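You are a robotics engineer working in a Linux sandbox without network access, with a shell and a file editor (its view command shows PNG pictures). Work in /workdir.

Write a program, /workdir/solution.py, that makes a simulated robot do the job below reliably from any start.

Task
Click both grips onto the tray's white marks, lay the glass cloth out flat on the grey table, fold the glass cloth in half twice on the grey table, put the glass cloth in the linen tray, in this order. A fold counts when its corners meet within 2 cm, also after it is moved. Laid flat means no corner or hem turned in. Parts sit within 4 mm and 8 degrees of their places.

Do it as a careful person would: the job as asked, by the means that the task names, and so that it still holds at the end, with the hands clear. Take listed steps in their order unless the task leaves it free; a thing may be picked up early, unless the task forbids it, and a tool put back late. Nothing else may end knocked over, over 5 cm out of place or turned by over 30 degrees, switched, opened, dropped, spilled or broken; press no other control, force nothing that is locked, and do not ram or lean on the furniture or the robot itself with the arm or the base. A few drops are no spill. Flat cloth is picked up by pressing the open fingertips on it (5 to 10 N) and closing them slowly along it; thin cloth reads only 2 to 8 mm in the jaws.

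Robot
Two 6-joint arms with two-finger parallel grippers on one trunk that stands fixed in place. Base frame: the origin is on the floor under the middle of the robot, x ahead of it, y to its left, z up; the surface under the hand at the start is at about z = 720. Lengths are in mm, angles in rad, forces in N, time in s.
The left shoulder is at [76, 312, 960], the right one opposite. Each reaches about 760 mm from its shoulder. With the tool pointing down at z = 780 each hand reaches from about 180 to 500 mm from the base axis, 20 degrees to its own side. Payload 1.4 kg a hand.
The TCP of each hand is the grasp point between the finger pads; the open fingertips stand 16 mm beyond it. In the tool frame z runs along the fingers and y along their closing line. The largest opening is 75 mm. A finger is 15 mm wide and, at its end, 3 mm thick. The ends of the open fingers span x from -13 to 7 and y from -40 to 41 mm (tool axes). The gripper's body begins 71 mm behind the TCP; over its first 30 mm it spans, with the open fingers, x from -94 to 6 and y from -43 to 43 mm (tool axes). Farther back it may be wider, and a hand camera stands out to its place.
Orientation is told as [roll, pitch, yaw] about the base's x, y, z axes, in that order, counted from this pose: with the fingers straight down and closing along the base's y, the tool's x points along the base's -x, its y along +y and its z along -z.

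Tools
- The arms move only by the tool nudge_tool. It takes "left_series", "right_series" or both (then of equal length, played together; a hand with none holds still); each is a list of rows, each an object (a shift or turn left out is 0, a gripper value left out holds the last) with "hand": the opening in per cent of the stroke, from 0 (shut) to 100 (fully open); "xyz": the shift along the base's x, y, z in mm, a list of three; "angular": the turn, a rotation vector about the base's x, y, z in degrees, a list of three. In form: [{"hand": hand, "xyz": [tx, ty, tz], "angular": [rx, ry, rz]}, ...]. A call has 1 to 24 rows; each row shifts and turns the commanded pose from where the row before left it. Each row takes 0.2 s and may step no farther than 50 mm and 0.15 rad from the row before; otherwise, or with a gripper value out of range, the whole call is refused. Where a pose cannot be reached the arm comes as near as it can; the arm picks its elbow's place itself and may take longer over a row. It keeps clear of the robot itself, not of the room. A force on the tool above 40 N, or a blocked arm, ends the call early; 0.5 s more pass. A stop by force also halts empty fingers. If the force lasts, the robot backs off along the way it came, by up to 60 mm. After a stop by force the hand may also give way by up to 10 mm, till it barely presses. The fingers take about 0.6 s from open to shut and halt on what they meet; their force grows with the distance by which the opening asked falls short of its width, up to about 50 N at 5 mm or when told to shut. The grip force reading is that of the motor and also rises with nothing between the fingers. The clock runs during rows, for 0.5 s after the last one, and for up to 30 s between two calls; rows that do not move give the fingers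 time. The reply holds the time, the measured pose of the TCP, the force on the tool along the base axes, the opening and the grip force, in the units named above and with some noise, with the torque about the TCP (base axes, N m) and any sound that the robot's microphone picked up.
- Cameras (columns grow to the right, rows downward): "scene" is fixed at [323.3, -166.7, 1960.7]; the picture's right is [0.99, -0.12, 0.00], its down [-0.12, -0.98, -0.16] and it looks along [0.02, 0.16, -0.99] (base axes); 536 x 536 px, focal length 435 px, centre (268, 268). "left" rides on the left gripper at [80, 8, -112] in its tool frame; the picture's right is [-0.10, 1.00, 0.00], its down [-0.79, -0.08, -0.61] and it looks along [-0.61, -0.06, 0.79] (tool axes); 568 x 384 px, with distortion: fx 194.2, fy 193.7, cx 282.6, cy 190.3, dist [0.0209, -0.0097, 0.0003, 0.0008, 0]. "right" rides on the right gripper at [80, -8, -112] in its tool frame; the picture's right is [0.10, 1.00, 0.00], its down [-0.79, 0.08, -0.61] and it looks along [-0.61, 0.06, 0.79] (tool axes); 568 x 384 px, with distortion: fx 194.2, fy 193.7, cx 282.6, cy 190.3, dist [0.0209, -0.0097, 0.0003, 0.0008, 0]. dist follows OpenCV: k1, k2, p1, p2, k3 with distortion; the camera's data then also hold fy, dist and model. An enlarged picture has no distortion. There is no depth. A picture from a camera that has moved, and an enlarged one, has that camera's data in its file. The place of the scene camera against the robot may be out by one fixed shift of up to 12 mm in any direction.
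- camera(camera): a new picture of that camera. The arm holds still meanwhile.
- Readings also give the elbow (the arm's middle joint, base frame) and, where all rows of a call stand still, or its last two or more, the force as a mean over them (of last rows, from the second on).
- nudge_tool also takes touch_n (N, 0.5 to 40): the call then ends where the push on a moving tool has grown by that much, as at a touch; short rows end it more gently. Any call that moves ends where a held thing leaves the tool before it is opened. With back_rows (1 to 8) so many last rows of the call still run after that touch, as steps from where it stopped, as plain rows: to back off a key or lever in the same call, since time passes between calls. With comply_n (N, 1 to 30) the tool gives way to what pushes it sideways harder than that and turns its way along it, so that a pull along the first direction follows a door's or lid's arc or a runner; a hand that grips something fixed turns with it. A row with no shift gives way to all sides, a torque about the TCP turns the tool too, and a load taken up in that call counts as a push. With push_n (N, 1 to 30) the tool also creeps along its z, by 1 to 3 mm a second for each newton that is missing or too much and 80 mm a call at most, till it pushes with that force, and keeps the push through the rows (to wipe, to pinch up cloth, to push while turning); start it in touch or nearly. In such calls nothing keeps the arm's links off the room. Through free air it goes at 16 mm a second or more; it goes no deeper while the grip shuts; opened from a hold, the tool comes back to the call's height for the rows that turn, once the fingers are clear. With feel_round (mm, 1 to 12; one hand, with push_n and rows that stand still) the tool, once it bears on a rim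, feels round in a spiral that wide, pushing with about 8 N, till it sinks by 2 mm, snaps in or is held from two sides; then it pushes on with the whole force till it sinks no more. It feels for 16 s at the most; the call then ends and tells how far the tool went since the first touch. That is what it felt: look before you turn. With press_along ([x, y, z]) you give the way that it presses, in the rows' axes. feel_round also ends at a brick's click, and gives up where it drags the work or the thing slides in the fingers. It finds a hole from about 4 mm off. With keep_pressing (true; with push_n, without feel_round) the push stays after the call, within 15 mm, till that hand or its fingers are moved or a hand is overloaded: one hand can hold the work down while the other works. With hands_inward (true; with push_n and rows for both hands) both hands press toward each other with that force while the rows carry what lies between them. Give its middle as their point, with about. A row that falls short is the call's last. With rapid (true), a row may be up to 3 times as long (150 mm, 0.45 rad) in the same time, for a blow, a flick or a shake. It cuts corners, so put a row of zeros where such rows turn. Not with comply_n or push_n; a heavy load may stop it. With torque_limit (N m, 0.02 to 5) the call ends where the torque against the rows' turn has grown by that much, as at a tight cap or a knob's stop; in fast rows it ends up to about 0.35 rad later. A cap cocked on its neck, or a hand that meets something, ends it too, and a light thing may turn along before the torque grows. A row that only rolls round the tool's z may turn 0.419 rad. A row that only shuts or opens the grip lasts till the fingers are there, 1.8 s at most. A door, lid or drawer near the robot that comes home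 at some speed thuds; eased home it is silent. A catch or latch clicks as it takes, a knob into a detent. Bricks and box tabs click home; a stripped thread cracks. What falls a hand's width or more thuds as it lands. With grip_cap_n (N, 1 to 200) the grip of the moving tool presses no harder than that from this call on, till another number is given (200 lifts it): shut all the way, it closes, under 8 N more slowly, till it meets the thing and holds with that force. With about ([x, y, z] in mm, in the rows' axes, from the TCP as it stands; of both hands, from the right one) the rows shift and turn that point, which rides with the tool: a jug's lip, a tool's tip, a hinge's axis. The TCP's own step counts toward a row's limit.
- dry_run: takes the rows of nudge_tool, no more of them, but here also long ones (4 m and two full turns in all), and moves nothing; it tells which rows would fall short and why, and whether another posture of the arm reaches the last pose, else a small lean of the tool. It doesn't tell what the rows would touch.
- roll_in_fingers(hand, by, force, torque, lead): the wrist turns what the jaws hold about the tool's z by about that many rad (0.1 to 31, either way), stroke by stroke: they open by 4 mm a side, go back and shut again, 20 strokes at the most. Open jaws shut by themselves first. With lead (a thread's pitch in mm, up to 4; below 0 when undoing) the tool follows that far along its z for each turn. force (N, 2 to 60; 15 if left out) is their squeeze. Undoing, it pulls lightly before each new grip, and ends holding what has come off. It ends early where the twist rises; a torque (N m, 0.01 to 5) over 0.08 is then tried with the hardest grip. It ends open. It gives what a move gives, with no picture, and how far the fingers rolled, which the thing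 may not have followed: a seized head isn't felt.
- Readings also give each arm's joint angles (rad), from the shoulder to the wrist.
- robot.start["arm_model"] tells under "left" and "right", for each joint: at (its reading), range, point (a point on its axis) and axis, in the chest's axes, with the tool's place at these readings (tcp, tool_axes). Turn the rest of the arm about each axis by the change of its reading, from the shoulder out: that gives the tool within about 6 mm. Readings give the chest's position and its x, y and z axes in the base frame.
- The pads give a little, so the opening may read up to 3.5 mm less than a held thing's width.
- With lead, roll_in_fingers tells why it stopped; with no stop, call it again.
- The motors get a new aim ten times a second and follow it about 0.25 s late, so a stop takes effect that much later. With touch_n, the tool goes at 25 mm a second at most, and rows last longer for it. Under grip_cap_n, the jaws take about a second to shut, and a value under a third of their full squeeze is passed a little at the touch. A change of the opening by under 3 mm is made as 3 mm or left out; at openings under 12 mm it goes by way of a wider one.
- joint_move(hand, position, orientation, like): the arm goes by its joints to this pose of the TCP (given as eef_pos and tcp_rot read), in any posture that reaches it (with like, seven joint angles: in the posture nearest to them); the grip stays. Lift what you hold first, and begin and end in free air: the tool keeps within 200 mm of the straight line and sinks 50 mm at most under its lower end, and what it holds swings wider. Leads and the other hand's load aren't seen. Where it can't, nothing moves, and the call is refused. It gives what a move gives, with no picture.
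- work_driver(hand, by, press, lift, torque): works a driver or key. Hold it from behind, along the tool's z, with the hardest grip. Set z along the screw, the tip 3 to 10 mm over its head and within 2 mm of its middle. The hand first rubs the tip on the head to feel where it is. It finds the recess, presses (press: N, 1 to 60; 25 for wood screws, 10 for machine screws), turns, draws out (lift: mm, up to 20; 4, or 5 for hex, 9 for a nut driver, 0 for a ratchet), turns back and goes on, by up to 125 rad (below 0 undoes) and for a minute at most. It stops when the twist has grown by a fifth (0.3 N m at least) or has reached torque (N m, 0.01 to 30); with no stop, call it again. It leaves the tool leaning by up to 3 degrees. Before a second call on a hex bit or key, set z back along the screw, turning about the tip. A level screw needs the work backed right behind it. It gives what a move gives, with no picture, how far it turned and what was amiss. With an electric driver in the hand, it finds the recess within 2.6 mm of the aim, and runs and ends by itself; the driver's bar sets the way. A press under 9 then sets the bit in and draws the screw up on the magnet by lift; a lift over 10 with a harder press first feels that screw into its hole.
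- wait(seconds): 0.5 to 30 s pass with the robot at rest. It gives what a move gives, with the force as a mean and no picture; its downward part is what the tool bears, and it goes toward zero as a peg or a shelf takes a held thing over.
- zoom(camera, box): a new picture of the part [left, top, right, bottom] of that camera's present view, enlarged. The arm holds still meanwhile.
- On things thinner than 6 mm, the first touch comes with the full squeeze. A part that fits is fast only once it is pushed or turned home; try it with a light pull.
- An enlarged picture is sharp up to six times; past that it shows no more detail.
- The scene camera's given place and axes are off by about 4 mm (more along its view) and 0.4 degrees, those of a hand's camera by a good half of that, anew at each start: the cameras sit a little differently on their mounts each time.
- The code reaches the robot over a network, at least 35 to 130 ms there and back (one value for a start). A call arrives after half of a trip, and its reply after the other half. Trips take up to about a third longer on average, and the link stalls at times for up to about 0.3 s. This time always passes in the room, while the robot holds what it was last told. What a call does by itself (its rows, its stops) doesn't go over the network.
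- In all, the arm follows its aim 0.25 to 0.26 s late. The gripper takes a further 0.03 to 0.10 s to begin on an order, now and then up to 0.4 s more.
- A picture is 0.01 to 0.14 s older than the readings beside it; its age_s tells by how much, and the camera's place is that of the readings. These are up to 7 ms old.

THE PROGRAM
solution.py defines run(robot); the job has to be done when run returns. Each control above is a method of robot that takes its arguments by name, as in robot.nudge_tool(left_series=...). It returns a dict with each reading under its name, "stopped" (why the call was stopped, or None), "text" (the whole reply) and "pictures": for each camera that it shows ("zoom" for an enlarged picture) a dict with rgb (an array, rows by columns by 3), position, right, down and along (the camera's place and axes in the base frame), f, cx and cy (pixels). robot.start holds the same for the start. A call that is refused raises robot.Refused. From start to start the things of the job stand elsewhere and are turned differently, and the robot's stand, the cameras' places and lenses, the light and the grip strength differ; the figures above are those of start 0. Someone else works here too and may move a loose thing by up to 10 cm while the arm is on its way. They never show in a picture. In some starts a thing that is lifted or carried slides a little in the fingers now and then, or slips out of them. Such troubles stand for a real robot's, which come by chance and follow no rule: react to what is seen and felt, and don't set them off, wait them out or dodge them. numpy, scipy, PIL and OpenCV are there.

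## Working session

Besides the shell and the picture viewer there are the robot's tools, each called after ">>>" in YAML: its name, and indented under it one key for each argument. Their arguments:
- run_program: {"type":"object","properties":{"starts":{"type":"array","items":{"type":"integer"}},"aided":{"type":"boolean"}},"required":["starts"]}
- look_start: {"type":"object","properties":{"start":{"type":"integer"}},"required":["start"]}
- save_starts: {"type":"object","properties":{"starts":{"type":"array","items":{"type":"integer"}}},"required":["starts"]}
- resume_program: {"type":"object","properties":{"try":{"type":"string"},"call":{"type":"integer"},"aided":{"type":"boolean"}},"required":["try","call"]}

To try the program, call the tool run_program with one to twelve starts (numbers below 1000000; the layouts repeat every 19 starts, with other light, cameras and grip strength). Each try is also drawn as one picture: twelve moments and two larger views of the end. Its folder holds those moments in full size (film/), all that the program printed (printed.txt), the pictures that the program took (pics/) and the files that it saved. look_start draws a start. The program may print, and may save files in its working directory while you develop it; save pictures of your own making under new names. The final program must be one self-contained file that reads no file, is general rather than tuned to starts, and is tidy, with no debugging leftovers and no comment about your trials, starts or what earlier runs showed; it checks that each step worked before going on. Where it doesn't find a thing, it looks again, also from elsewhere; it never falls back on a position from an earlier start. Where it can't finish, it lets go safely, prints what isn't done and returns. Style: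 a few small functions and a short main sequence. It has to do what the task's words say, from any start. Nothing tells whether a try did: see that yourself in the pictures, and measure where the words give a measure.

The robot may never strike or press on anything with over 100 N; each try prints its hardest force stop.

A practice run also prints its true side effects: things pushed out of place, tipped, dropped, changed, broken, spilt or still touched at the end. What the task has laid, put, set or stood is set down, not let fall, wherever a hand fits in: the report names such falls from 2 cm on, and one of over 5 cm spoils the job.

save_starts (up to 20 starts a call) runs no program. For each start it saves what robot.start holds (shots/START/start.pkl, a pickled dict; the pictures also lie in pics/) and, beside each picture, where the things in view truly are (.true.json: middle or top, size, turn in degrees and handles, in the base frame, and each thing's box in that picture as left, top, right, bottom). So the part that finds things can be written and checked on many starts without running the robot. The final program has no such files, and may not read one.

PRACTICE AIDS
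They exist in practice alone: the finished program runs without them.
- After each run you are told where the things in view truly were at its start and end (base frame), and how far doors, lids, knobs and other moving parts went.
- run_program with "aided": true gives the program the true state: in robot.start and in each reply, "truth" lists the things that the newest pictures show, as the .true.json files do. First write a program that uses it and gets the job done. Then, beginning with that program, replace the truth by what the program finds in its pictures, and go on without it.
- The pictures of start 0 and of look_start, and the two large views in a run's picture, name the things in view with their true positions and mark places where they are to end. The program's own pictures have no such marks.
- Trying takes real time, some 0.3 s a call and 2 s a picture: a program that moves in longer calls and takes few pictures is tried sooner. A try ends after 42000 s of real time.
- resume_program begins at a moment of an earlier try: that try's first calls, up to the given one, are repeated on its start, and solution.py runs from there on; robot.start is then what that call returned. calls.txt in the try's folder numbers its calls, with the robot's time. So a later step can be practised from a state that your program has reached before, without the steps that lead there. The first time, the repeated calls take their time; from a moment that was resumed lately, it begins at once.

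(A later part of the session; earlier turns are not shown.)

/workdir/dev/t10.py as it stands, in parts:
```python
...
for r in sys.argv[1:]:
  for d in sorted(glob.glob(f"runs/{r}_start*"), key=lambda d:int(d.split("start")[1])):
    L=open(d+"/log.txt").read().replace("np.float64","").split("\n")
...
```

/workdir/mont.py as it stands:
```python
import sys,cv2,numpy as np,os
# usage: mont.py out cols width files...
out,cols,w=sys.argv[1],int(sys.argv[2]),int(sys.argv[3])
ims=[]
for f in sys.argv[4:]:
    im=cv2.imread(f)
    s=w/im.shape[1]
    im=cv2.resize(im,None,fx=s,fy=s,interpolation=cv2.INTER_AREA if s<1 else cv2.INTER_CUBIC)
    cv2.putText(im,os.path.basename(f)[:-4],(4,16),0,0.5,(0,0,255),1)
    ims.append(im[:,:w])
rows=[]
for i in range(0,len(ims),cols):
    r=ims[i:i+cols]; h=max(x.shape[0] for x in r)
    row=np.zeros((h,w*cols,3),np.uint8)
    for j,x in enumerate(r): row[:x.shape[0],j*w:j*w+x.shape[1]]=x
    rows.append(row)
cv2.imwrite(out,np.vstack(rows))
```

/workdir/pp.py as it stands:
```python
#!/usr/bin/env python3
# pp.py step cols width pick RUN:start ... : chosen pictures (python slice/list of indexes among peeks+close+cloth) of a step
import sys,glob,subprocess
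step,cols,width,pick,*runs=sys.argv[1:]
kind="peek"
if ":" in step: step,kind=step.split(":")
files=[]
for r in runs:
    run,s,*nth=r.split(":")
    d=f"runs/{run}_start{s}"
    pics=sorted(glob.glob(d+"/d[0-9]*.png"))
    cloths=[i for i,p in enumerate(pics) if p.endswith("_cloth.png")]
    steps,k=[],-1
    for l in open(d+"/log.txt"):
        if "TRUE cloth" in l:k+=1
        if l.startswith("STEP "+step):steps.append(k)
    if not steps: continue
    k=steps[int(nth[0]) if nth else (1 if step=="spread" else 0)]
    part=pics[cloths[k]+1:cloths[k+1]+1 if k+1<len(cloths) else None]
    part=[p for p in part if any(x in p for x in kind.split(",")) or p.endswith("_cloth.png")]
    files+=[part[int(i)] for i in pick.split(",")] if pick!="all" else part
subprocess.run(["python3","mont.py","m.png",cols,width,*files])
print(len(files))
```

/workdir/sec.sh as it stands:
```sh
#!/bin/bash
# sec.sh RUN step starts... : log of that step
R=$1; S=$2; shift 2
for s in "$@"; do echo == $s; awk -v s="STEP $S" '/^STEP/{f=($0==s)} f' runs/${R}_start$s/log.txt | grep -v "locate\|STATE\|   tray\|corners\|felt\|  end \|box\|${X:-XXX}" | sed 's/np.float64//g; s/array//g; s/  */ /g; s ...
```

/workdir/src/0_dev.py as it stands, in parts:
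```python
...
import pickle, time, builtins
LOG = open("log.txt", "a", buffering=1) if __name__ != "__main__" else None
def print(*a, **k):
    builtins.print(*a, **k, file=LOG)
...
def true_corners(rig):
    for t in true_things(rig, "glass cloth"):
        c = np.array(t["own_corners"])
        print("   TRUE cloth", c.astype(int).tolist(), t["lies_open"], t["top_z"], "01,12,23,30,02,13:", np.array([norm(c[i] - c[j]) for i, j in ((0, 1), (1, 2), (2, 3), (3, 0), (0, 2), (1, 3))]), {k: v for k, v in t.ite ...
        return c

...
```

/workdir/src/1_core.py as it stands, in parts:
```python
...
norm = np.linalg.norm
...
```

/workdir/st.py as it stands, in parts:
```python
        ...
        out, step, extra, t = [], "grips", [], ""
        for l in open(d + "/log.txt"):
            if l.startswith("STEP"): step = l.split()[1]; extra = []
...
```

View /workdir/m.png

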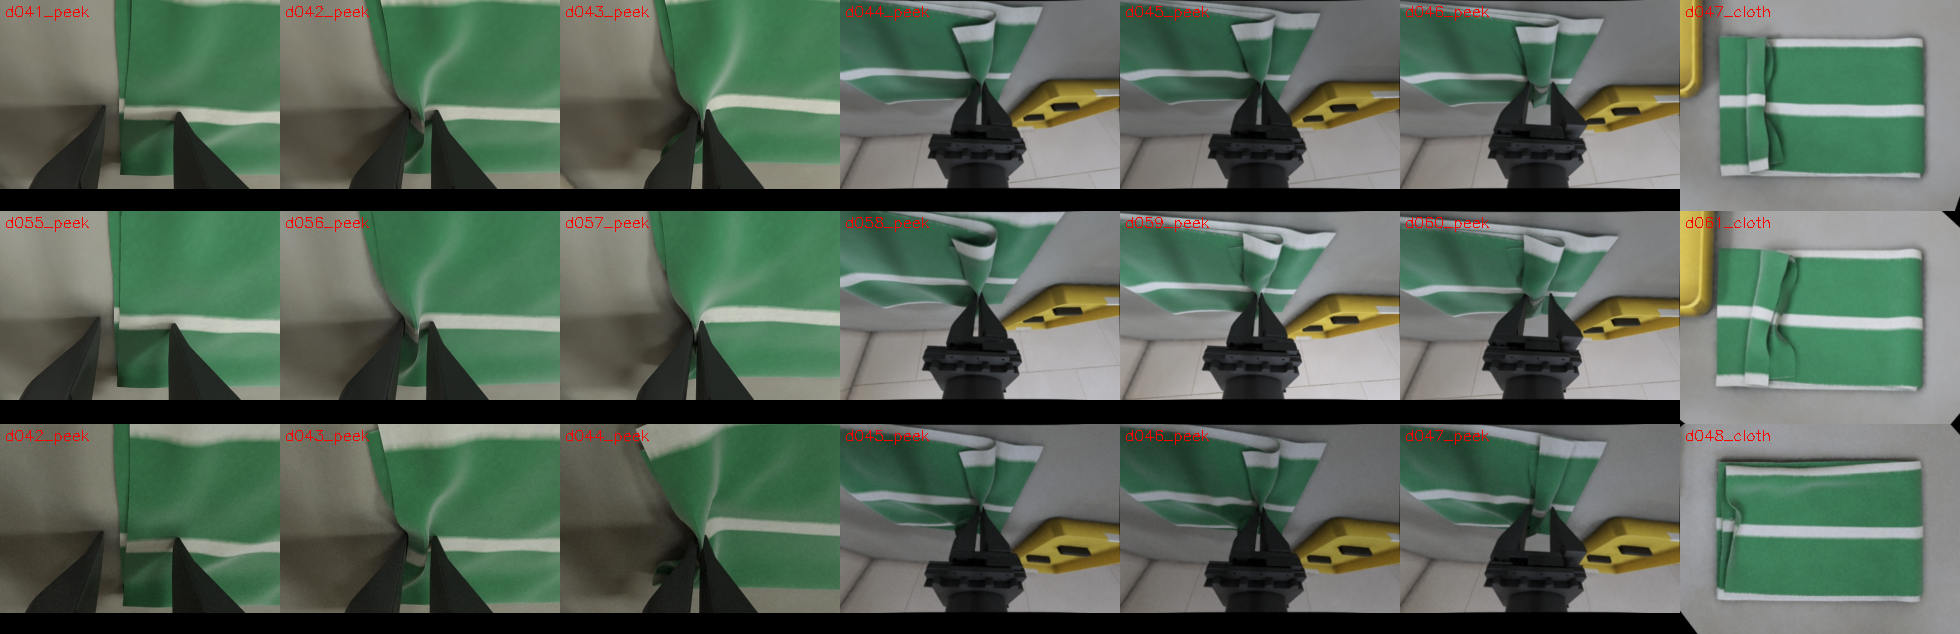

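```bash
cd /workdir && for d in src_old11 src_old12; do echo "== $d"; awk '/^def second_fold/{f=1} /^def uncurl/{f=0} f' $d/5_cloth.py | tail -32; done; ./st.py 156 157 158 | sed 's/spread[^;]*; //g; s/grips ; //' | cut -c1-330
```

```text
== src_old11
    for _ in range(5):
        with suppress(Trouble):
            seen = stripe_at(2 * half - 20)
            print("   lower", round(seen - lower, 1), "held", round(held, 1))  # DEV
            lower = seen if abs(seen - lower) < 16 else lower
        start += (lower - held - start @ across) * across
        if _ and excess < 2.5:
            break
        rig.settle(over(forward, 60), within=2, tries=2)
        excess = 0.4 * (2 * half - 44 - forward)
        with suppress(Trouble):
            excess = (far - end_near(rig, far - half * way, line - 90)) @ way - half + 6
        print("   at", round(forward - 2 * half), "excess", round(excess, 1))  # DEV
        forward += np.clip(1.5 * excess, 7, 30) * (excess >= 2.5)
    for tries_left in (2, 1, 0):
        rig.settle(over(forward + 6, 18), within=2, tries=1)
        miss = 0.0
        with suppress(Trouble):
            miss = np.clip(askew(rig, line, lower), -20, 20)
        print("   askew", round(miss, 1))  # DEV
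        if abs(miss) < 4 or not tries_left:
            break
        rig.move(over(forward - 30, 95), step=15)
        start -= 0.8 * miss * across
        rig.move(over(forward - 30, 95))
        rig.settle(over(forward, 60), within=2, tries=2)
    rig.jaws(["right"], 14, 30, 30)
    with suppress(Trouble): print("   askew open", round(askew(rig, line, lower), 1))  # DEV
    rig.move(through(over(forward + 41, 16), over(forward + 47, 35), over(forward + 47, 70)), step=10)
    park(rig, ["right"])


== src_old12
    for _ in range(5):
        with suppress(Trouble):
            seen = stripe_at(2 * half - 20)
            print("   lower", round(seen - lower, 1), "held", round(held, 1))  # DEV
            lower = seen if abs(seen - lower) < 16 else lower
        start += (lower - held - start @ across) * across
        rig.settle(over(forward, 60), within=2, tries=2)
        excess = 0.4 * (2 * half - 50 - forward)
        with suppress(Trouble):
            excess = (far - end_near(rig, far - half * way, line - 90)) @ way - half + 3
        print("   at", round(forward - 2 * half), "excess", round(excess, 1))  # DEV
        if excess < 2.5:
            break
        forward += np.clip(1.4 * excess, 6, 25)
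    for tries_left in (2, 1, 0):
        rig.settle(over(forward + 6, 18), within=2, tries=1)
        miss = 0.0
        with suppress(Trouble):
            miss = np.clip(askew(rig, line), -20, 20)
        print("   askew", round(miss, 1))  # DEV
        if abs(miss) < 4 or not tries_left:
            break
        rig.move(over(forward - 30, 95), step=15)
        start -= 0.8 * miss * across
        rig.move(over(forward - 30, 95))
        rig.settle(over(forward, 60), within=2, tries=2)
    rig.jaws(["right"], 14, 30, 30)
    with suppress(Trouble): print("   askew open", round(askew(rig, line), 1))  # DEV
    rig.move(through(over(forward + 41, 16), over(forward + 47, 35), over(forward + 47, 70)), step=10)
    park(rig, ["right"])


156_start40 t 412.7 fold1 w2.1 w2.7 [-8,2,1][-4,2,1] 8/5 ; fold2 w4.2 [-4,6,-13][2,10,-17] 15/20|9/7|21/16 ; uncurl [-2,6,-3][1,3,-7] 7/8|8/6|10/8 ; slide [-3,3,-9][2,-2,-15] 10/15|10/6|15/13 ; stow w3.9 !the tray is not in sight. !the tray is not in sight. !the tray is not in sight. !the tray is not in sight. !the tray is not i
156_start45 t 987.7 spread w2.8 w2.2 ?
156_start47 t 441.9 fold1 w2.2 w2.5 [-6,-1,2][-5,5,5] 6/9 ; fold2 w3.9 [-19,1,-3][-6,7,-6] 19/11|7/8|14/14 ; uncurl [-17,2,-2][-5,9,-4] 17/11|5/9|13/13 ; slide [-17,2,-2][-5,6,-7] 17/10|6/8|12/13 ; stow w5.2 [2,14,-2][7,-2,-5] 14/9|6/12|5/12 ; home [2,15,-2][8,-1,-4] 15/9|6/12|5/13
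156_start52 t 539.1 fold1 w2.2 w2.2 [-9,4,1][-7,9,4] 10/12 ; fold2 w4.5 [-10,14,-15][-6,10,-20] 23/23|10/6|28/18 ; uncurl [-7,8,-2][-5,1,-7] 11/9|11/7|16/4 ; slide [-7,9,-6][-5,1,-10] 13/11|11/7|18/7 ; stow w3.5 !the fingers do not hold all four layers. [-6,8,-6][-6,2,-10] 12/12|9/7|17/7 ; stow w3.5 !the fingers do not hold all 
156_start54 t 398.3 fold1 w2.2 w2.0 [-8,4,1][-1,4,2] 9/5 ; fold2 w6.2 [-19,2,-10][-15,-1,-14] 22/21|9/5|26/16 ; uncurl [-19,-2,-8][-16,-4,-11] 21/20|7/3|24/17 ; slide [-20,-4,-8][-15,-6,-12] 22/20|8/2|24/18 ; stow w4.0 !the tray is not in sight. !the tray is not in sight. !the tray is not in sight. !the tray is not in sight. !th
156_start59 t 173.7 spread !no two corners lie open. ?
157_start45 t 484.6 fold1 w2.6 w2.2 [-8,5,2][-9,7,0] 10/11 ; fold2 w4.0 [4,-7,1][4,-8,-10] 8/13|10/13|9/17 ; uncurl [6,-8,0][4,-13,-5] 10/14|10/11|9/20 ; slide [6,-7,4][4,-17,-6] 10/18|11/13|11/20 ; stow w4.6 [-8,-7,0][-10,-6,-7] 11/14|9/9|6/19 ; home [-8,-7,0][-9,-7,-7] 11/13|9/9|6/19
157_start59 t 501.5 fold1 w2.2 w2.9 [-8,1,1][-5,5,2] 8/7 ; fold2 w4.1 [-9,-8,-15][-8,-4,-20] 19/22|7/8|24/19 ; uncurl [-8,-12,0][-5,-15,-8] 14/18|9/8|19/15 ; slide [-9,-12,5][-6,-18,1] 16/19|9/7|20/17 ; stow w3.8 [-4,7,-5][-2,2,-11] 9/11|8/5|14/8 ; home [-5,6,-5][-3,3,-12] 9/13|8/6|14/9
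157_start60 t 600.7 fold1 w2.2 w2.2 [-8,3,1][-9,4,3] 9/10 ; fold2 w4.2 [-5,-8,2][-4,-7,-11] 10/14|8/13|15/12 ; uncurl [-5,-14,2][-2,-9,-6] 15/11|8/11|12/17 ; slide [-4,-7,11][-2,-12,-2] 14/12|9/12|11/15 ; stow w3.9 [0,-4,-2][4,-6,-6] 4/9|6/8|9/10 ; home [0,-3,-2][4,-6,-6] 4/9|6/7|8/10
157_start61 t 436.9 fold1 w2.1 w2.1 [-15,2,0][-11,3,3] 15/12 ; fold2 w5.0 [8,-11,0][14,-8,-12] 14/20|15/16|14/26 ; uncurl [9,-11,0][15,-10,-3] 14/18|15/10|9/27 ; slide [8,-10,4][15,-12,-1] 13/19|16/10|9/28 ; stow w3.5 [-3,-12,0][-7,-20,-3] 12/21|14/7|8/27 ; home [-3,-11,0][-5,-20,-3] 11/21|15/7|7/26
157_start62 t 472.8 fold1 w2.3 w2.3 [-10,4,2][-7,5,1] 11/9 ; fold2 w4.0 [1,3,-13][3,3,-18] 13/18|10/9|18/18 ; uncurl [3,1,-1][6,0,-8] 3/10|10/8|7/13 ; slide [3,-7,-11][6,-11,-17] 13/21|12/9|17/23 ; stow w3.0 [5,-9,1][-6,-20,-7] 10/22|19/6|13/23 ; home [4,-10,0][-9,-19,-7] 11/22|20/5|13/23
157_start63 t 502.1 fold1 w2.2 w2.2 [-15,3,4][-7,4,6] 16/10 ; fold2 w4.4 [9,-16,0][17,-13,-9] 18/23|14/12|15/29 ; uncurl [9,-18,1][18,-20,-2] 20/27|16/7|16/33 ; slide [7,-8,16][16,-20,8] 19/27|15/12|16/30 ; stow w3.6 [-8,-13,1][-8,-23,-4] 15/25|15/7|10/30 ; home [-8,-14,1][-8,-23,-4] 16/25|14/7|11/30
157_start64 t 268.1 spread !a place on the cloth is out of reach. 0.44 h64
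157_start65 t 343.3 spread w2.7 w2.7 0.96 h20
157_start66 t 477.8 fold1 w2.2 w2.2 [-8,-2,2][-6,2,2] 8/7 ; fold2 w5.0 [2,-21,1][2,-16,-3] 21/16|7/9|18/22 ; uncurl [0,-17,6][6,-35,-6] 18/36|22/5|19/36 ; slide [-1,-15,10][16,-41,8] 18/45|34/5|17/48 ; stow w3.2 [-11,-2,-5][-16,-14,-23] 12/31|23/4|11/33 ; home [-11,-2,-5][-14,-14,-23] 12/30|23/5|10/32
157_start67 t 473.3 fold1 w2.1 w2.1 [-20,3,0][-9,3,0] 20/9 ; fold2 w4.6 [7,2,-4][19,8,-12] 8/24|21/14|16/28 ; uncurl [7,1,-3][19,6,-12] 8/23|20/13|14/27 ; slide [8,-15,-12][19,-19,-22] 21/35|18/13|28/34 ; stow w4.8 [-2,-12,-1][-202,-77,1] 12/216|221/14|21/226 ; home [-2,-12,-1][-203,-74,1] 12/216|221/14|21/226
157_start68 t 361.0 spread w2.2 w2.2 0.97 h17
157_start69 t  grips !the fingers did not get hold. !the fingers did not get hold. !the fingers did not get hold. !stopped in row 1 (left hand): the force on th !the fingers did not get hold. !stopped in row 1 (left hand): the force on th !the fingers did not get hold. !the fingers did not get hold. !the fingers did not get hold
158_start61 t 211.7 spread w2.7 w2.1 0.96 h23
158_start63 t 224.8 spread w3.5 !the corner is no longer there. 0.97 h22
158_start64 t 543.2 fold1 w2.1 w2.1 w2.1 [-7,1,1][-8,3,6] 7/10 ; fold2 w4.2 [-10,51,-29][-7,65,-8] 60/66|7/27|68/58 ; uncurl [-12,58,-22][-9,62,-7] 63/63|5/17|65/62 ; slide [-18,50,-35][-17,54,-19] 64/60|5/19|63/61 ; stow w2.6 !the fingers do not hold all four layers. [-17,54,-33][-15,57,-20] 66/62|7/17|66/63 ; stow w2.6 !the fi
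158_start65 t 430.1 fold1 w2.1 w2.1 [-12,4,0][-12,5,2] 13/13 ; fold2 w4.5 [1,5,-5][0,7,-17] 7/18|12/18|23/14 ; uncurl [-1,4,-12][1,-1,-8] 13/8|12/11|14/16 ; slide [2,-1,-10][2,-7,-12] 10/14|13/12|16/18 ; stow w3.0 [2,-3,-3][-216,-99,1] 5/238|242/8|7/241 ; home [2,-3,-4][-204,-120,0] 5/237|241/8|7/241
158_start67 t 196.1 spread w3.8 !the corner is no longer there. 0.97 h19
158_start68 t 241.9 spread w3.0 w2.6 0.95 h20
158_start70 t 249.9 spread w3.7 w3.7 w3.1 !the corner is no longer there. 0.91 h28
158_start71 t 412.0 fold1 w2.2 w2.2 [-22,22,0][-8,4,1] 31/9 ; fold2 w4.1 [-6,7,-14][10,-11,-15] 17/21|30/7|22/25 ; uncurl [-8,2,-7][10,-18,-7] 11/22|31/6|16/25 ; slide [-8,-8,-15][5,-27,-13] 19/30|27/5|22/31 ; stow w3.6 [-2,2,-1][-218,-109,17] 3/244|245/3|5/246 ; home [-3,1,-1][-196,-145,16] 3/244|245/3|5/246
158_start72 t 449.9 fold1 w2.3 w2.7 [-8,1,0][-6,4,1] 8/7 ; fold2 w3.6 [-15,3,-9][-6,38,-36] 18/53|8/44|54/12 ; uncurl [-14,2,-3][-4,2,-6] 14/7|8/5|13/8 ; slide [-13,-18,-14][-3,-18,-19] 26/26|7/6|27/25 ; stow w3.4 [0,-12,0][-180,-133,-9] 12/224|213/12|22/220 ; home [1,-11,0][-166,-151,-9] 11/225|214/12|21/221
158_start73 t 488.2 fold1 w2.0 w2.0 [-21,21,0][-5,2,2] 30/6 ; fold2 w4.1 [-8,47,-31][8,41,-14] 57/44|29/23|64/43 ; uncurl [-11,0,-6][5,-16,-14] 13/22|29/10|21/24 ; slide [-8,-16,-6][2,-33,-6] 19/34|20/10|28/29 ; stow w6.5 !the fingers do not hold all four layers. [-6,-15,-4][9,-30,-3] 17/31|22/7|23/29 ; stow w7.1 !the fingers do
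158_start74 t 451.2 fold1 w2.2 w2.2 [-18,13,1][-17,-1,0] 22/17 ; fold2 w4.1 [16,-3,2][15,-15,-7] 16/22|22/20|6/38 ; uncurl [14,-2,0][16,-17,-7] 14/24|24/18|8/37 ; slide [15,-2,-2][14,-24,-2] 15/28|25/17|7/37 ; stow w5.5 [5,-31,8][-17,-39,-14] 32/45|31/19|17/56 ; home [5,-31,9][-16,-39,-13] 33/44|31/19|16/56
158_start75 t 411.8 fold1 w2.2 w2.2 [-3,2,2][-9,5,1] 4/10 ; fold2 w6.2 [1,8,-1][-4,7,-7] 8/11|5/9|13/7 ; uncurl [1,5,-2][-4,-2,-5] 5/7|5/9|8/6 ; slide [0,2,-6][-4,-7,-11] 6/14|8/8|11/10 ; stow w3.8 [-2,-1,-1][-1,-1,-5] 2/5|4/4|4/6 ; home [-2,-1,-1][-2,-1,-5] 2/5|4/4|4/6
```

```bash
cd /workdir && cat > dev/pk2.py <<'E'
# pk2.py steps RUN... : list packet pictures after those steps with true offsets
import sys,glob,numpy as np
def packets(steps, runs):
    out=[]
    for r in runs:
        for d in sorted(glob.glob(f"runs/{r}_start*")):
            pics=sorted(glob.glob(d+"/d[0-9]*_cloth.png"))
            k=-1; step=None
            for l in open(d+"/log.txt"):
                if l.startswith("STEP"): step=l.split()[1]
                if "TRUE cloth" in l:
                    k+=1
                    if step in steps and k<len(pics):
                        c=np.array(eval(l[l.index("[["):l.index("]]")+2]))
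                        out.append((pics[k],step,c))
                    step=None
    return out
if __name__=="__main__":
    import cv2
    ims=[]
    for p,step,c in packets(sys.argv[1].split(","),sys.argv[2:]):
        im=cv2.imread(p)
        if im.shape[1]>420: continue
        t=np.zeros((230,170,3),np.uint8); a=im[15:245,20:190]; t[:a.shape[0],:a.shape[1]]=a
        t=cv2.resize(t,None,fx=1.15,fy=1.15)
        cv2.putText(t,p[5:8]+":"+p.split("start")[1].split("/")[0]+step[0],(2,12),0,.45,(0,0,255),1)
        cv2.putText(t,f"{(c[0]-c[3])[1]},{(c[1]-c[2])[1]} z{c[3][2]-720},{c[2][2]-720}",(2,258),0,.5,(0,0,255),1)
        ims.append(t)
    n=10
    while len(ims)%n: ims.append(ims[0]*0)
    cv2.imwrite("m.png",np.vstack([np.hstack(ims[i:i+n]) for i in range(0,len(ims),n)]))
E
python3 dev/pk2.py fold2,uncurl 158 163
```

```text
(no output)
```

View /workdir/m.png

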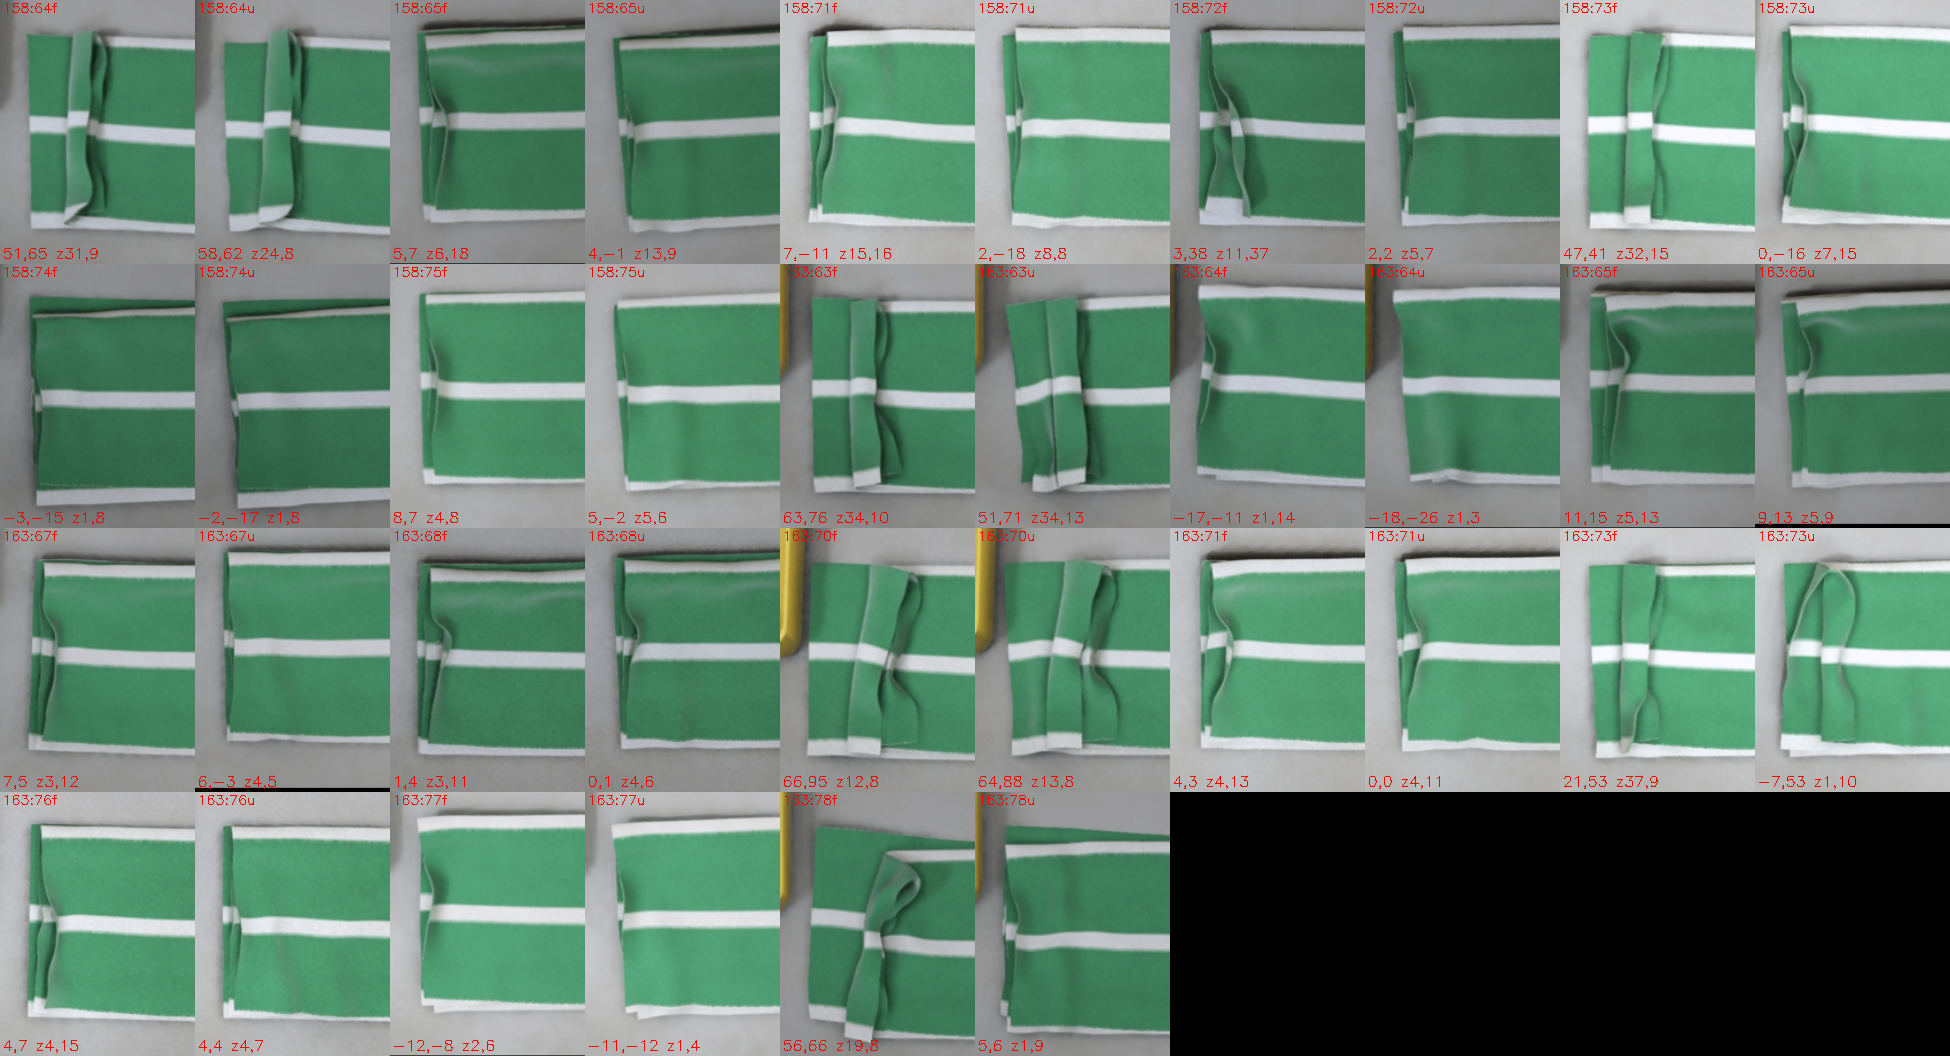

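```bash
cd /workdir && ./pp.py spread:peek,close 8 240 all 163:61:1 163:61:2; X="holding" ./sec.sh 163 spread 61
```

```text
28
== 61
STEP spread
 near right [(0.95, [-15.4, -74.9], -12, 'left', True), (0.86, [-3.4, -8.9], -18, 'left', True)]
 peek slid [[358, -44, 738]] c0 [349 -18 720] 0-3 [ 75 345 -2] 1-2 [ 98 147 -10] 0-1 [-186 130 -1] 3-2 [-163 -68 -9]
 T [[350, -20, 721], [535, -148, 721], [437, -295, 731], [274, -363, 722]] 0.41 783.0  [225. 177. 176.8 351.3 288.6 338.2] {}
STEP spread
 near right [(0.9, [-5.2, -9.1], -27, 'right', True)]
 near right [(0.92, [-0.9, 2.0], -30, 'right', True)]
 BITS 0 0
 peek pressed [[295, -343, 737]] c0 [350 -20 721] 0-3 [ 76 343 1] 1-2 [ 98 147 -10] 0-1 [-185 128 0] 3-2 [-163 -68 -11]
 peek gathered [[294, -345, 737]] c0 [350 -20 721] 0-3 [ 70 333 1] 1-2 [ 99 147 -10] 0-1 [-185 128 0] 3-2 [-156 -58 -11]
 shut [([-0.7, -0.6, 1.1])]
 peek pinched [2.2] [[295, -344, 756]] c0 [350 -20 721] 0-3 [ 64 323 -3] 1-2 [ 99 147 -10] 0-1 [-185 128 0] 3-2 [-150 -48 -7]
 near left [(0.91, [-2.3, -7.3], -6, 'left', True)]
 near left [(0.89, [2.2, -1.0], -6, 'left', True)]
 peek pressed [[354, -53, 737]] c0 [356 -15 721] 0-3 [ 61 314 0] 1-2 [ 99 147 -10] 0-1 [-179 133 0] 3-2 [-141 -34 -10]
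 peek gathered [[356, -54, 737]] c0 [356 -32 721] 0-3 [ 61 297 0] 1-2 [ 99 147 -10] 0-1 [-179 116 0] 3-2 [-141 -34 -10]
 shut [([ 3.9, -1.7, 3.3])]
 peek pinched [2.7] [[353, -48, 751]] c0 [344 -35 723] 0-3 [ 49 294 2] 1-2 [101 147 -11] 0-1 [-193 113 2] 3-2 [-141 -34 -11]
 span 430.0 407.9
 peek hang 712 294.0 [] c0 [ 727 63 1042] 0-3 [ -8 391 -21] 1-2 [ 12 473 -18] 0-1 [-27 -22 245] 3-2 [ -7 60 248]
 peek opened [[298, 96, 737], [297, -350, 738]] c0 [291 95 721] 0-3 [ 6 412 0] 1-2 [ 8 494 0] 0-1 [-320 -20 0] 3-2 [-318 62 0]
 T [[280, 108, 724], [611, 117, 721], [600, -372, 721], [290, -299, 721]] 0.94 746.0  [331.1 489.1 318.5 407.1 576.9 525.4] {}
 shows [(0.85, [-13.9, -16.2], 10, 'left', True)]
 shows [(0.92, [-13.5, 40.5], 0, 'right', True)]
 shows []
 shows []
 shows [(0.65, [-0.7, -2.4], 175, 'left', True)]
 shows [(0.93, [-6.3, -3.1], -175, 'right', False)]
STEP spread
 near right [(0.92, [8.0, -2.3], 9, 'right', True)]
 near right [(0.95, [3.0, -0.5], 15, 'right', True)]
 peek pressed [[294, -294, 737]] c0 [280 108 724] 0-3 [ -9 401 3] 1-2 [ 12 489 0] 0-1 [-331 -9 3] 3-2 [-310 79 0]
 peek gathered [[293, -291, 736]] c0 [277 119 722] 0-3 [-12 414 0] 1-2 [ 22 491 0] 0-1 [-332 5 1] 3-2 [-298 82 1]
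 shut [([-1.2, 0.7, 2.2])]
 peek pinched [2.7] [[293, -293, 758]] c0 [272 117 722] 0-3 [-17 414 -20] 1-2 [ 22 490 0] 0-1 [-333 6 1] 3-2 [-294 82 21]
 near left [(0.91, [-18.6, 9.6], 6, 'left', True)]
 near left [(0.9, [0.8, -0.7], 6, 'left', True), (0.9, [2.6, -59.3], -6, 'right', True)]
 peek pressed [[280, 89, 737]] c0 [274 118 721] 0-3 [-15 396 -16] 1-2 [ 27 489 0] 0-1 [-331 7 0] 3-2 [-289 100 16]
 peek gathered [[281, 90, 737]] c0 [279 101 721] 0-3 [-10 379 -16] 1-2 [ 26 490 0] 0-1 [-323 -20 0] 3-2 [-287 91 16]
 shut [([-0.3, 0.2, 2.6])]
 peek pinched [2.2] [[280, 89, 758]] c0 [275 96 729] 0-3 [-14 374 -8] 1-2 [ 26 490 0] 0-1 [-327 -25 8] 3-2 [-287 91 16]
 span 406.0 389.7
 peek hang 712 299.0 [] c0 [ 742 58 1059] 0-3 [ 21 383 -6] 1-2 [ 16 483 -45] 0-1 [-14 -29 242] 3-2 [-19 71 203]
 peek opened [[304, 86, 736], [301, -342, 737]] c0 [297 115 720] 0-3 [ 4 443 -1] 1-2 [ 24 492 0] 0-1 [-326 22 -1] 3-2 [-306 71 0]
 T [[294, 109, 723], [623, 93, 721], [599, -399, 721], [293, -327, 721]] 0.96 746.0  [329.4 492.6 314.4 436. 592.5 534.1] {}
 shows [(0.95, [-13.5, -0.1], -1, 'left', True)]
 shows [(0.92, [-10.3, 33.0], 3, 'right', True)]
 shows []
 shows []
 shows [(0.97, [-8.1, -7.0], -176, 'right', False)]
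```

View /workdir/m.png

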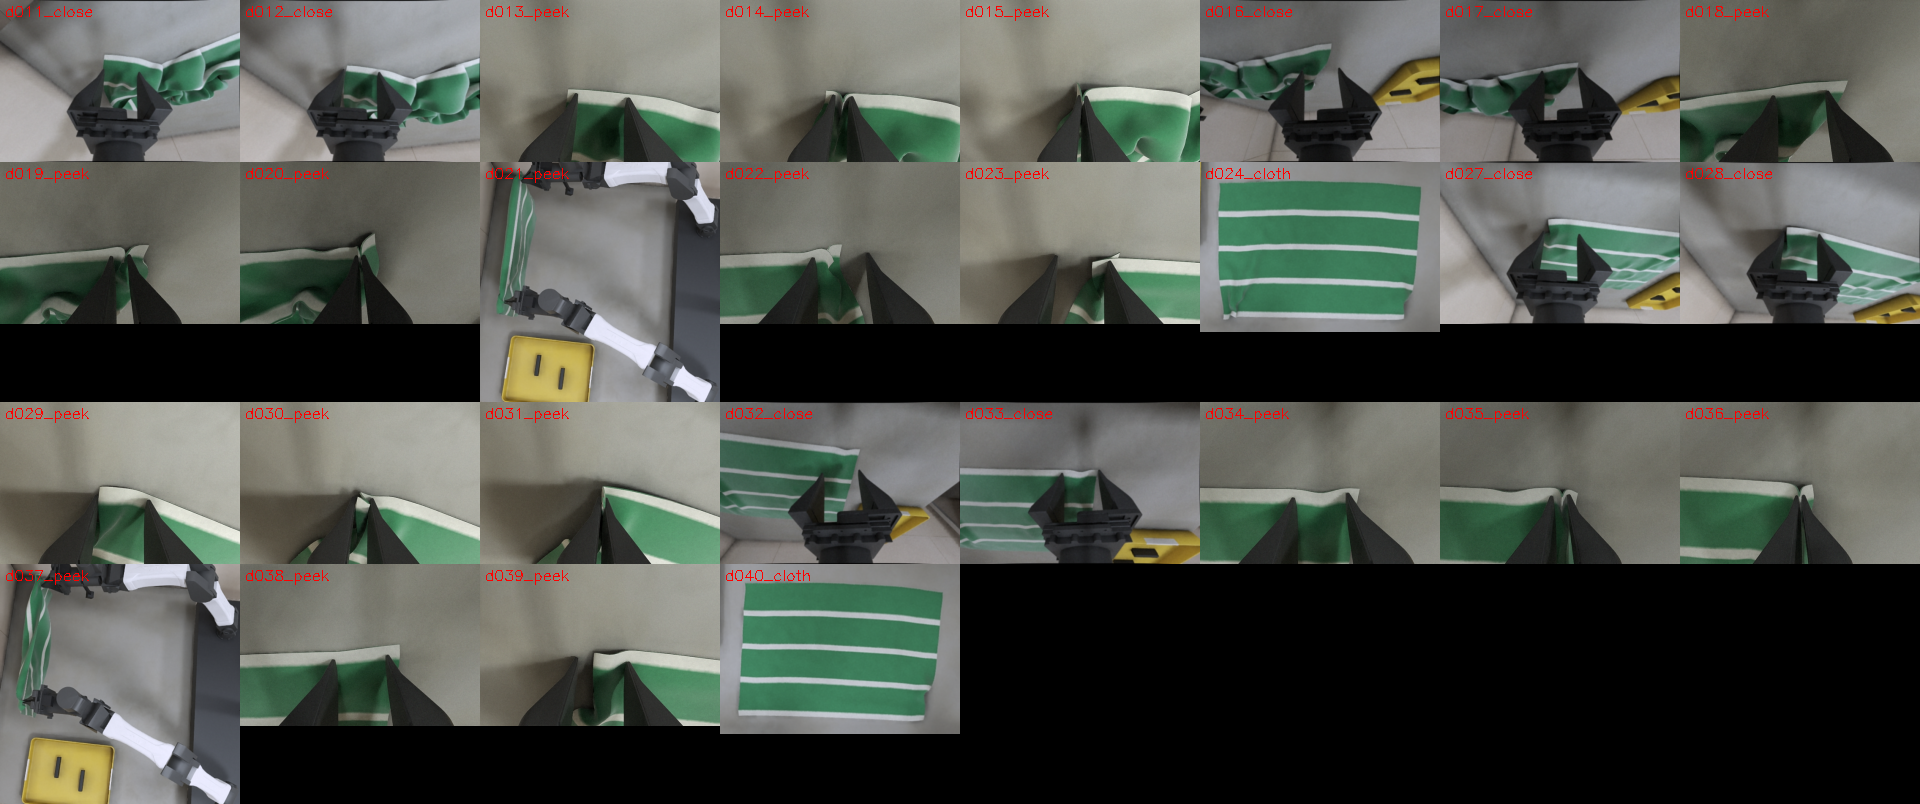

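```bash
cd /workdir && cat dev/t9.py; python3 dev/t9.py right 163; cp m.png m1.png; python3 dev/t9.py left 163
```

```text
import sys,glob,re,numpy as np,cv2
# crops of the pressed / opened pictures of the first hang with outcome
hand=sys.argv[1]; tiles=[]
for r in sys.argv[2:]:
  for d in sorted(glob.glob(f"runs/{r}_start*"), key=lambda d:int(d.split("start")[1])):
    pics=sorted(glob.glob(d+"/d[0-9]*.png"))
    peeks=[p for p in pics if p.endswith("_peek.png")]
    k=0; nspread=0; rec={}; out=None
    for l in open(d+"/log.txt"):
        if l.startswith("STEP spread"): nspread+=1
        if "   peek" in l:
            n=len(re.findall(r"\[-?\d+, -?\d+, -?\d+\]",l)); 
            if nspread==2:
                tag=l.split()[1]
                if n==1:
                    y=int(re.findall(r"\[-?\d+, (-?\d+), -?\d+\]",l)[0])
                    rec.setdefault(tag,[]).append((y,peeks[k],l))
                elif n==2: rec["open2"]=peeks[k:k+2]
            k+=max(n,1)
        if "TRUE cloth" in l and nspread==2:
            c=np.array(eval(l[l.index("[["):l.index("]]")+2])); out=c; break
    if out is None or "open2" not in rec: continue
    P=rec["pressed"]; ymid=(max(p[0] for p in P)+min(p[0] for p in P))/2
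    P=[p for p in P if (p[0]<ymid)==(hand=="right")]
    D=lambda i,j:np.linalg.norm(c[i]-c[j])
    a=cv2.imread(P[-1][1]); b=cv2.imread(rec["open2"][hand=="right"])
    H,W=a.shape[:2]
    cr=lambda a:cv2.resize(a[int(H*.25):int(H*.85),int(W*.2):int(W*.85)],(240,150))
    t=np.vstack([cr(a),cr(b)])
    cv2.putText(t,f"{d[5:].replace('start','')} {D(0,3):.0f} d{D(1,3) if hand=='right' else D(0,2):.0f}",(2,14),0,.5,(0,0,255),2)
    tiles.append(t)
while len(tiles)%8: tiles.append(tiles[0]*0)
cv2.imwrite("m.png",np.vstack([np.hstack(tiles[i:i+8]) for i in range(0,len(tiles),8)]))
```

View /workdir/m1.png

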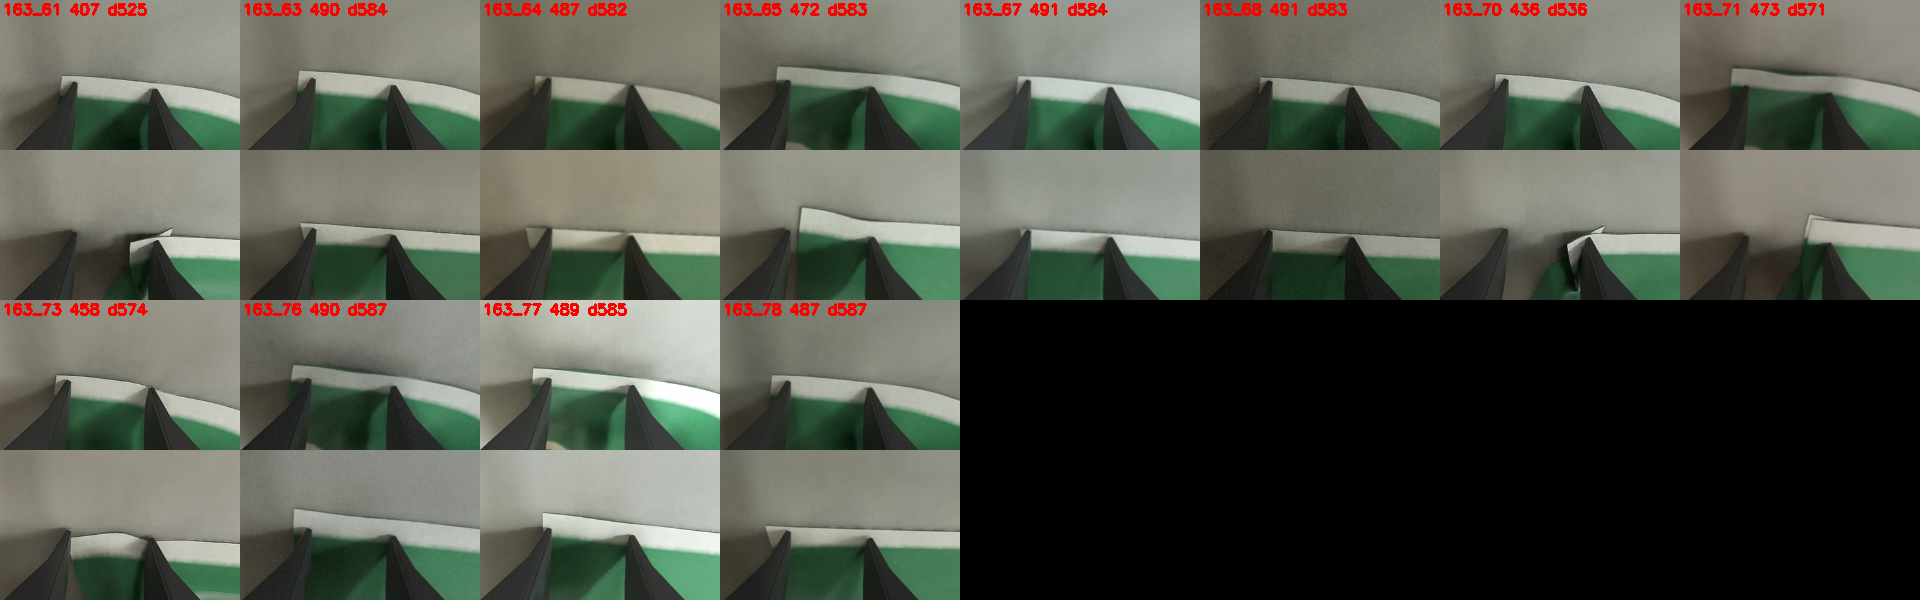

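View /workdir/m.png

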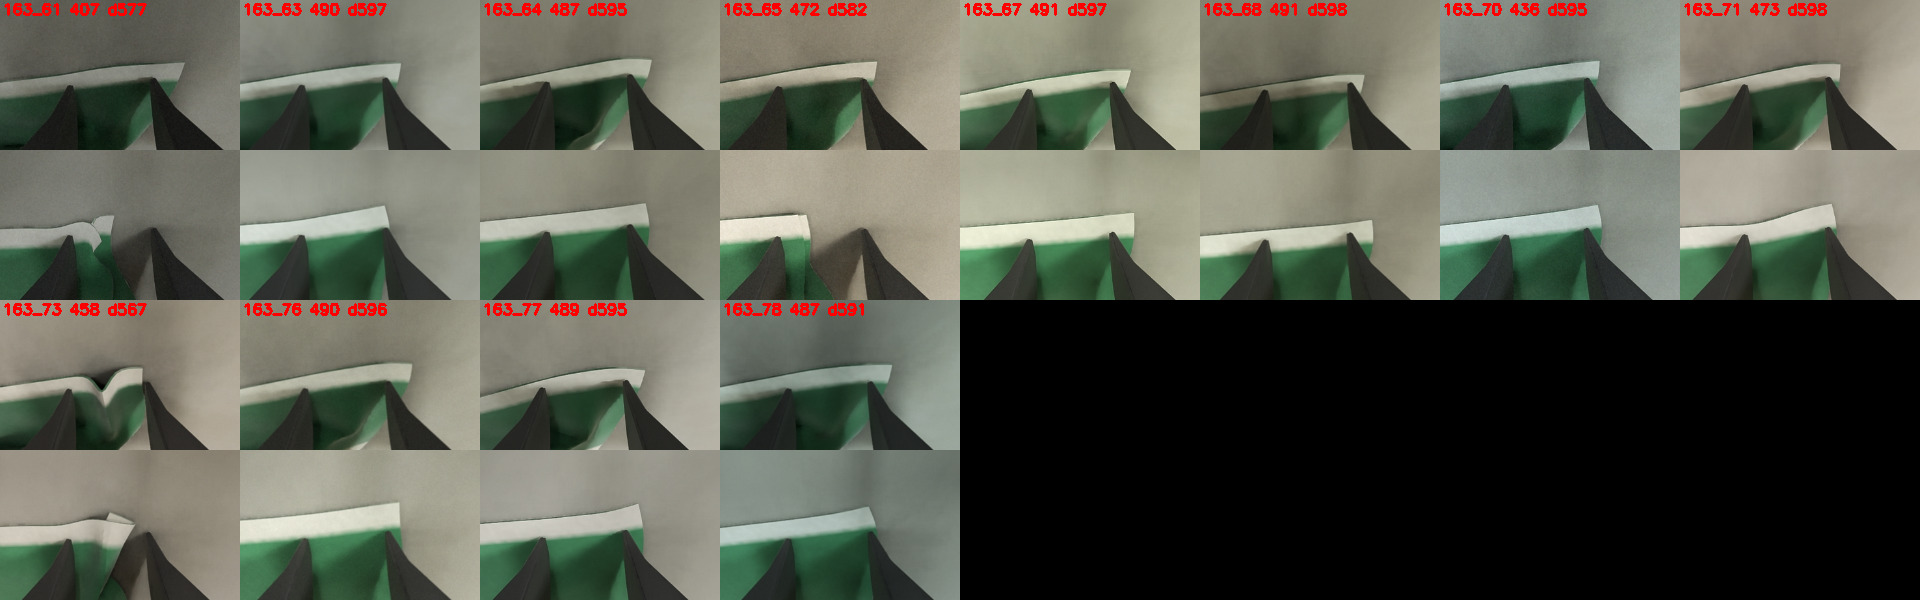

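```bash
cd /workdir && for s in 61 70 71 65 63 64 67 68 76 77 78 73; do echo "== $s"; awk '/^STEP spread/{n++} /^STEP fold/{n=9} n==2' runs/163_start$s/log.txt | grep "peek\|span" | python3 -c "
import sys,re,numpy as np
o=[]
for l in sys.stdin:
    if 'span' in l: o.append('span'+l.split()[2]); continue
    v=[np.array(x.split(),int) for x in re.findall(r'\[([-\d ]+)\]',l)]
    c0=v[0]; c3=c0-v[1]
    H=[np.array(x,int) for x in re.findall(r'\[(-?\d+), (-?\d+), (-?\d+)\]',l)]
    tag=l.split()[1]
    if len(H)==1:
        c=min((c0,c3),key=lambda c:np.linalg.norm(c-H[0]))
        if tag=='pressed': base=c-H[0]; o.append('|')
        else: o.append(tag[:3]+str((c-H[0]-base).tolist()).replace(' ',''))
    else: o.append(tag+str(v[1].tolist()).replace(' ',''))
print(' '.join(o))
"; done; python3 - <<'E'
import glob,cv2,numpy as np
rows=[]
for s in (61,70,71,63,64,67):
    p=sorted(glob.glob(f"/workdir/runs/163_start{s}/d*_peek.png"))[1:4]
    t=[]
    for f in p:
        a=cv2.imread(f);H,W=a.shape[:2]
        t.append(cv2.resize(a[int(H*.35):int(H*.85),int(W*.3):int(W*.7)],(320,260)))
    rows.append(np.vstack(t))
cv2.imwrite("/workdir/m.png",np.hstack(rows))
E
```

```text
== 61
| gat[7,12,0] pin[12,21,-15] | gat[-2,-16,0] pin[-11,-25,-12] span407.9 hang[-8,391,-21] opened[6,412,0]
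== 70
| gat[8,13,-2] pin[12,20,-17] | gat[-2,-17,-1] pin[-4,-16,-13] span423.2 hang[-24,418,-5] opened[-18,448,0]
== 71
| gat[7,14,0] pin[9,21,-16] | gat[0,-14,0] pin[-5,-18,-15] span426.3 hang[-5,426,-3] opened[2,470,-1]
== 65
| gat[7,11,-1] pin[7,17,-18] | gat[1,-14,0] pin[-2,-17,-13] span431.8 hang[-13,419,-1] opened[-5,473,-1]
== 63
| gat[8,12,0] pin[14,20,-16] | gat[-1,-16,0] pin[-5,-24,-16] span423.2 hang[-2,427,-8] opened[-10,506,0]
== 64
| gat[7,14,0] pin[14,21,-16] | gat[-1,-16,0] pin[-7,-30,-16] span414.9 hang[-8,424,-16] opened[-20,506,0]
== 67
| gat[8,13,0] pin[12,18,-16] | gat[-2,-15,-1] pin[-7,-27,-18] span413.9 hang[2,408,-7] opened[-3,505,0]
== 68
| gat[7,14,0] pin[12,19,-16] | gat[0,-17,0] pin[-2,-24,-18] span420.5 hang[-1,401,-11] opened[-8,507,0]
== 76
| gat[5,13,0] pin[10,21,-16] | gat[-3,-16,-1] pin[-8,-26,-18] span414.5 hang[2,414,-7] opened[11,501,0]
== 77
| gat[6,13,-1] pin[9,23,-16] | gat[-2,-16,-1] pin[-5,-22,-15] span407.2 hang[-1,410,-5] opened[-4,501,1]
== 78
| gat[7,12,0] pin[14,21,-16] | gat[-2,-18,-1] pin[-7,-26,-17] span421.9 hang[-13,427,-19] opened[-19,504,1]
== 73
| gat[-4,-10,0] pin[-2,-14,-22] | gat[-5,-10,0] pin[-1,-18,-21] | gat[12,-2,0] pin[14,7,-17] | gat[2,-8,-1] pin[-7,-19,-9] span402.4 hang[-17,414,-4] opened[-12,464,0]
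```

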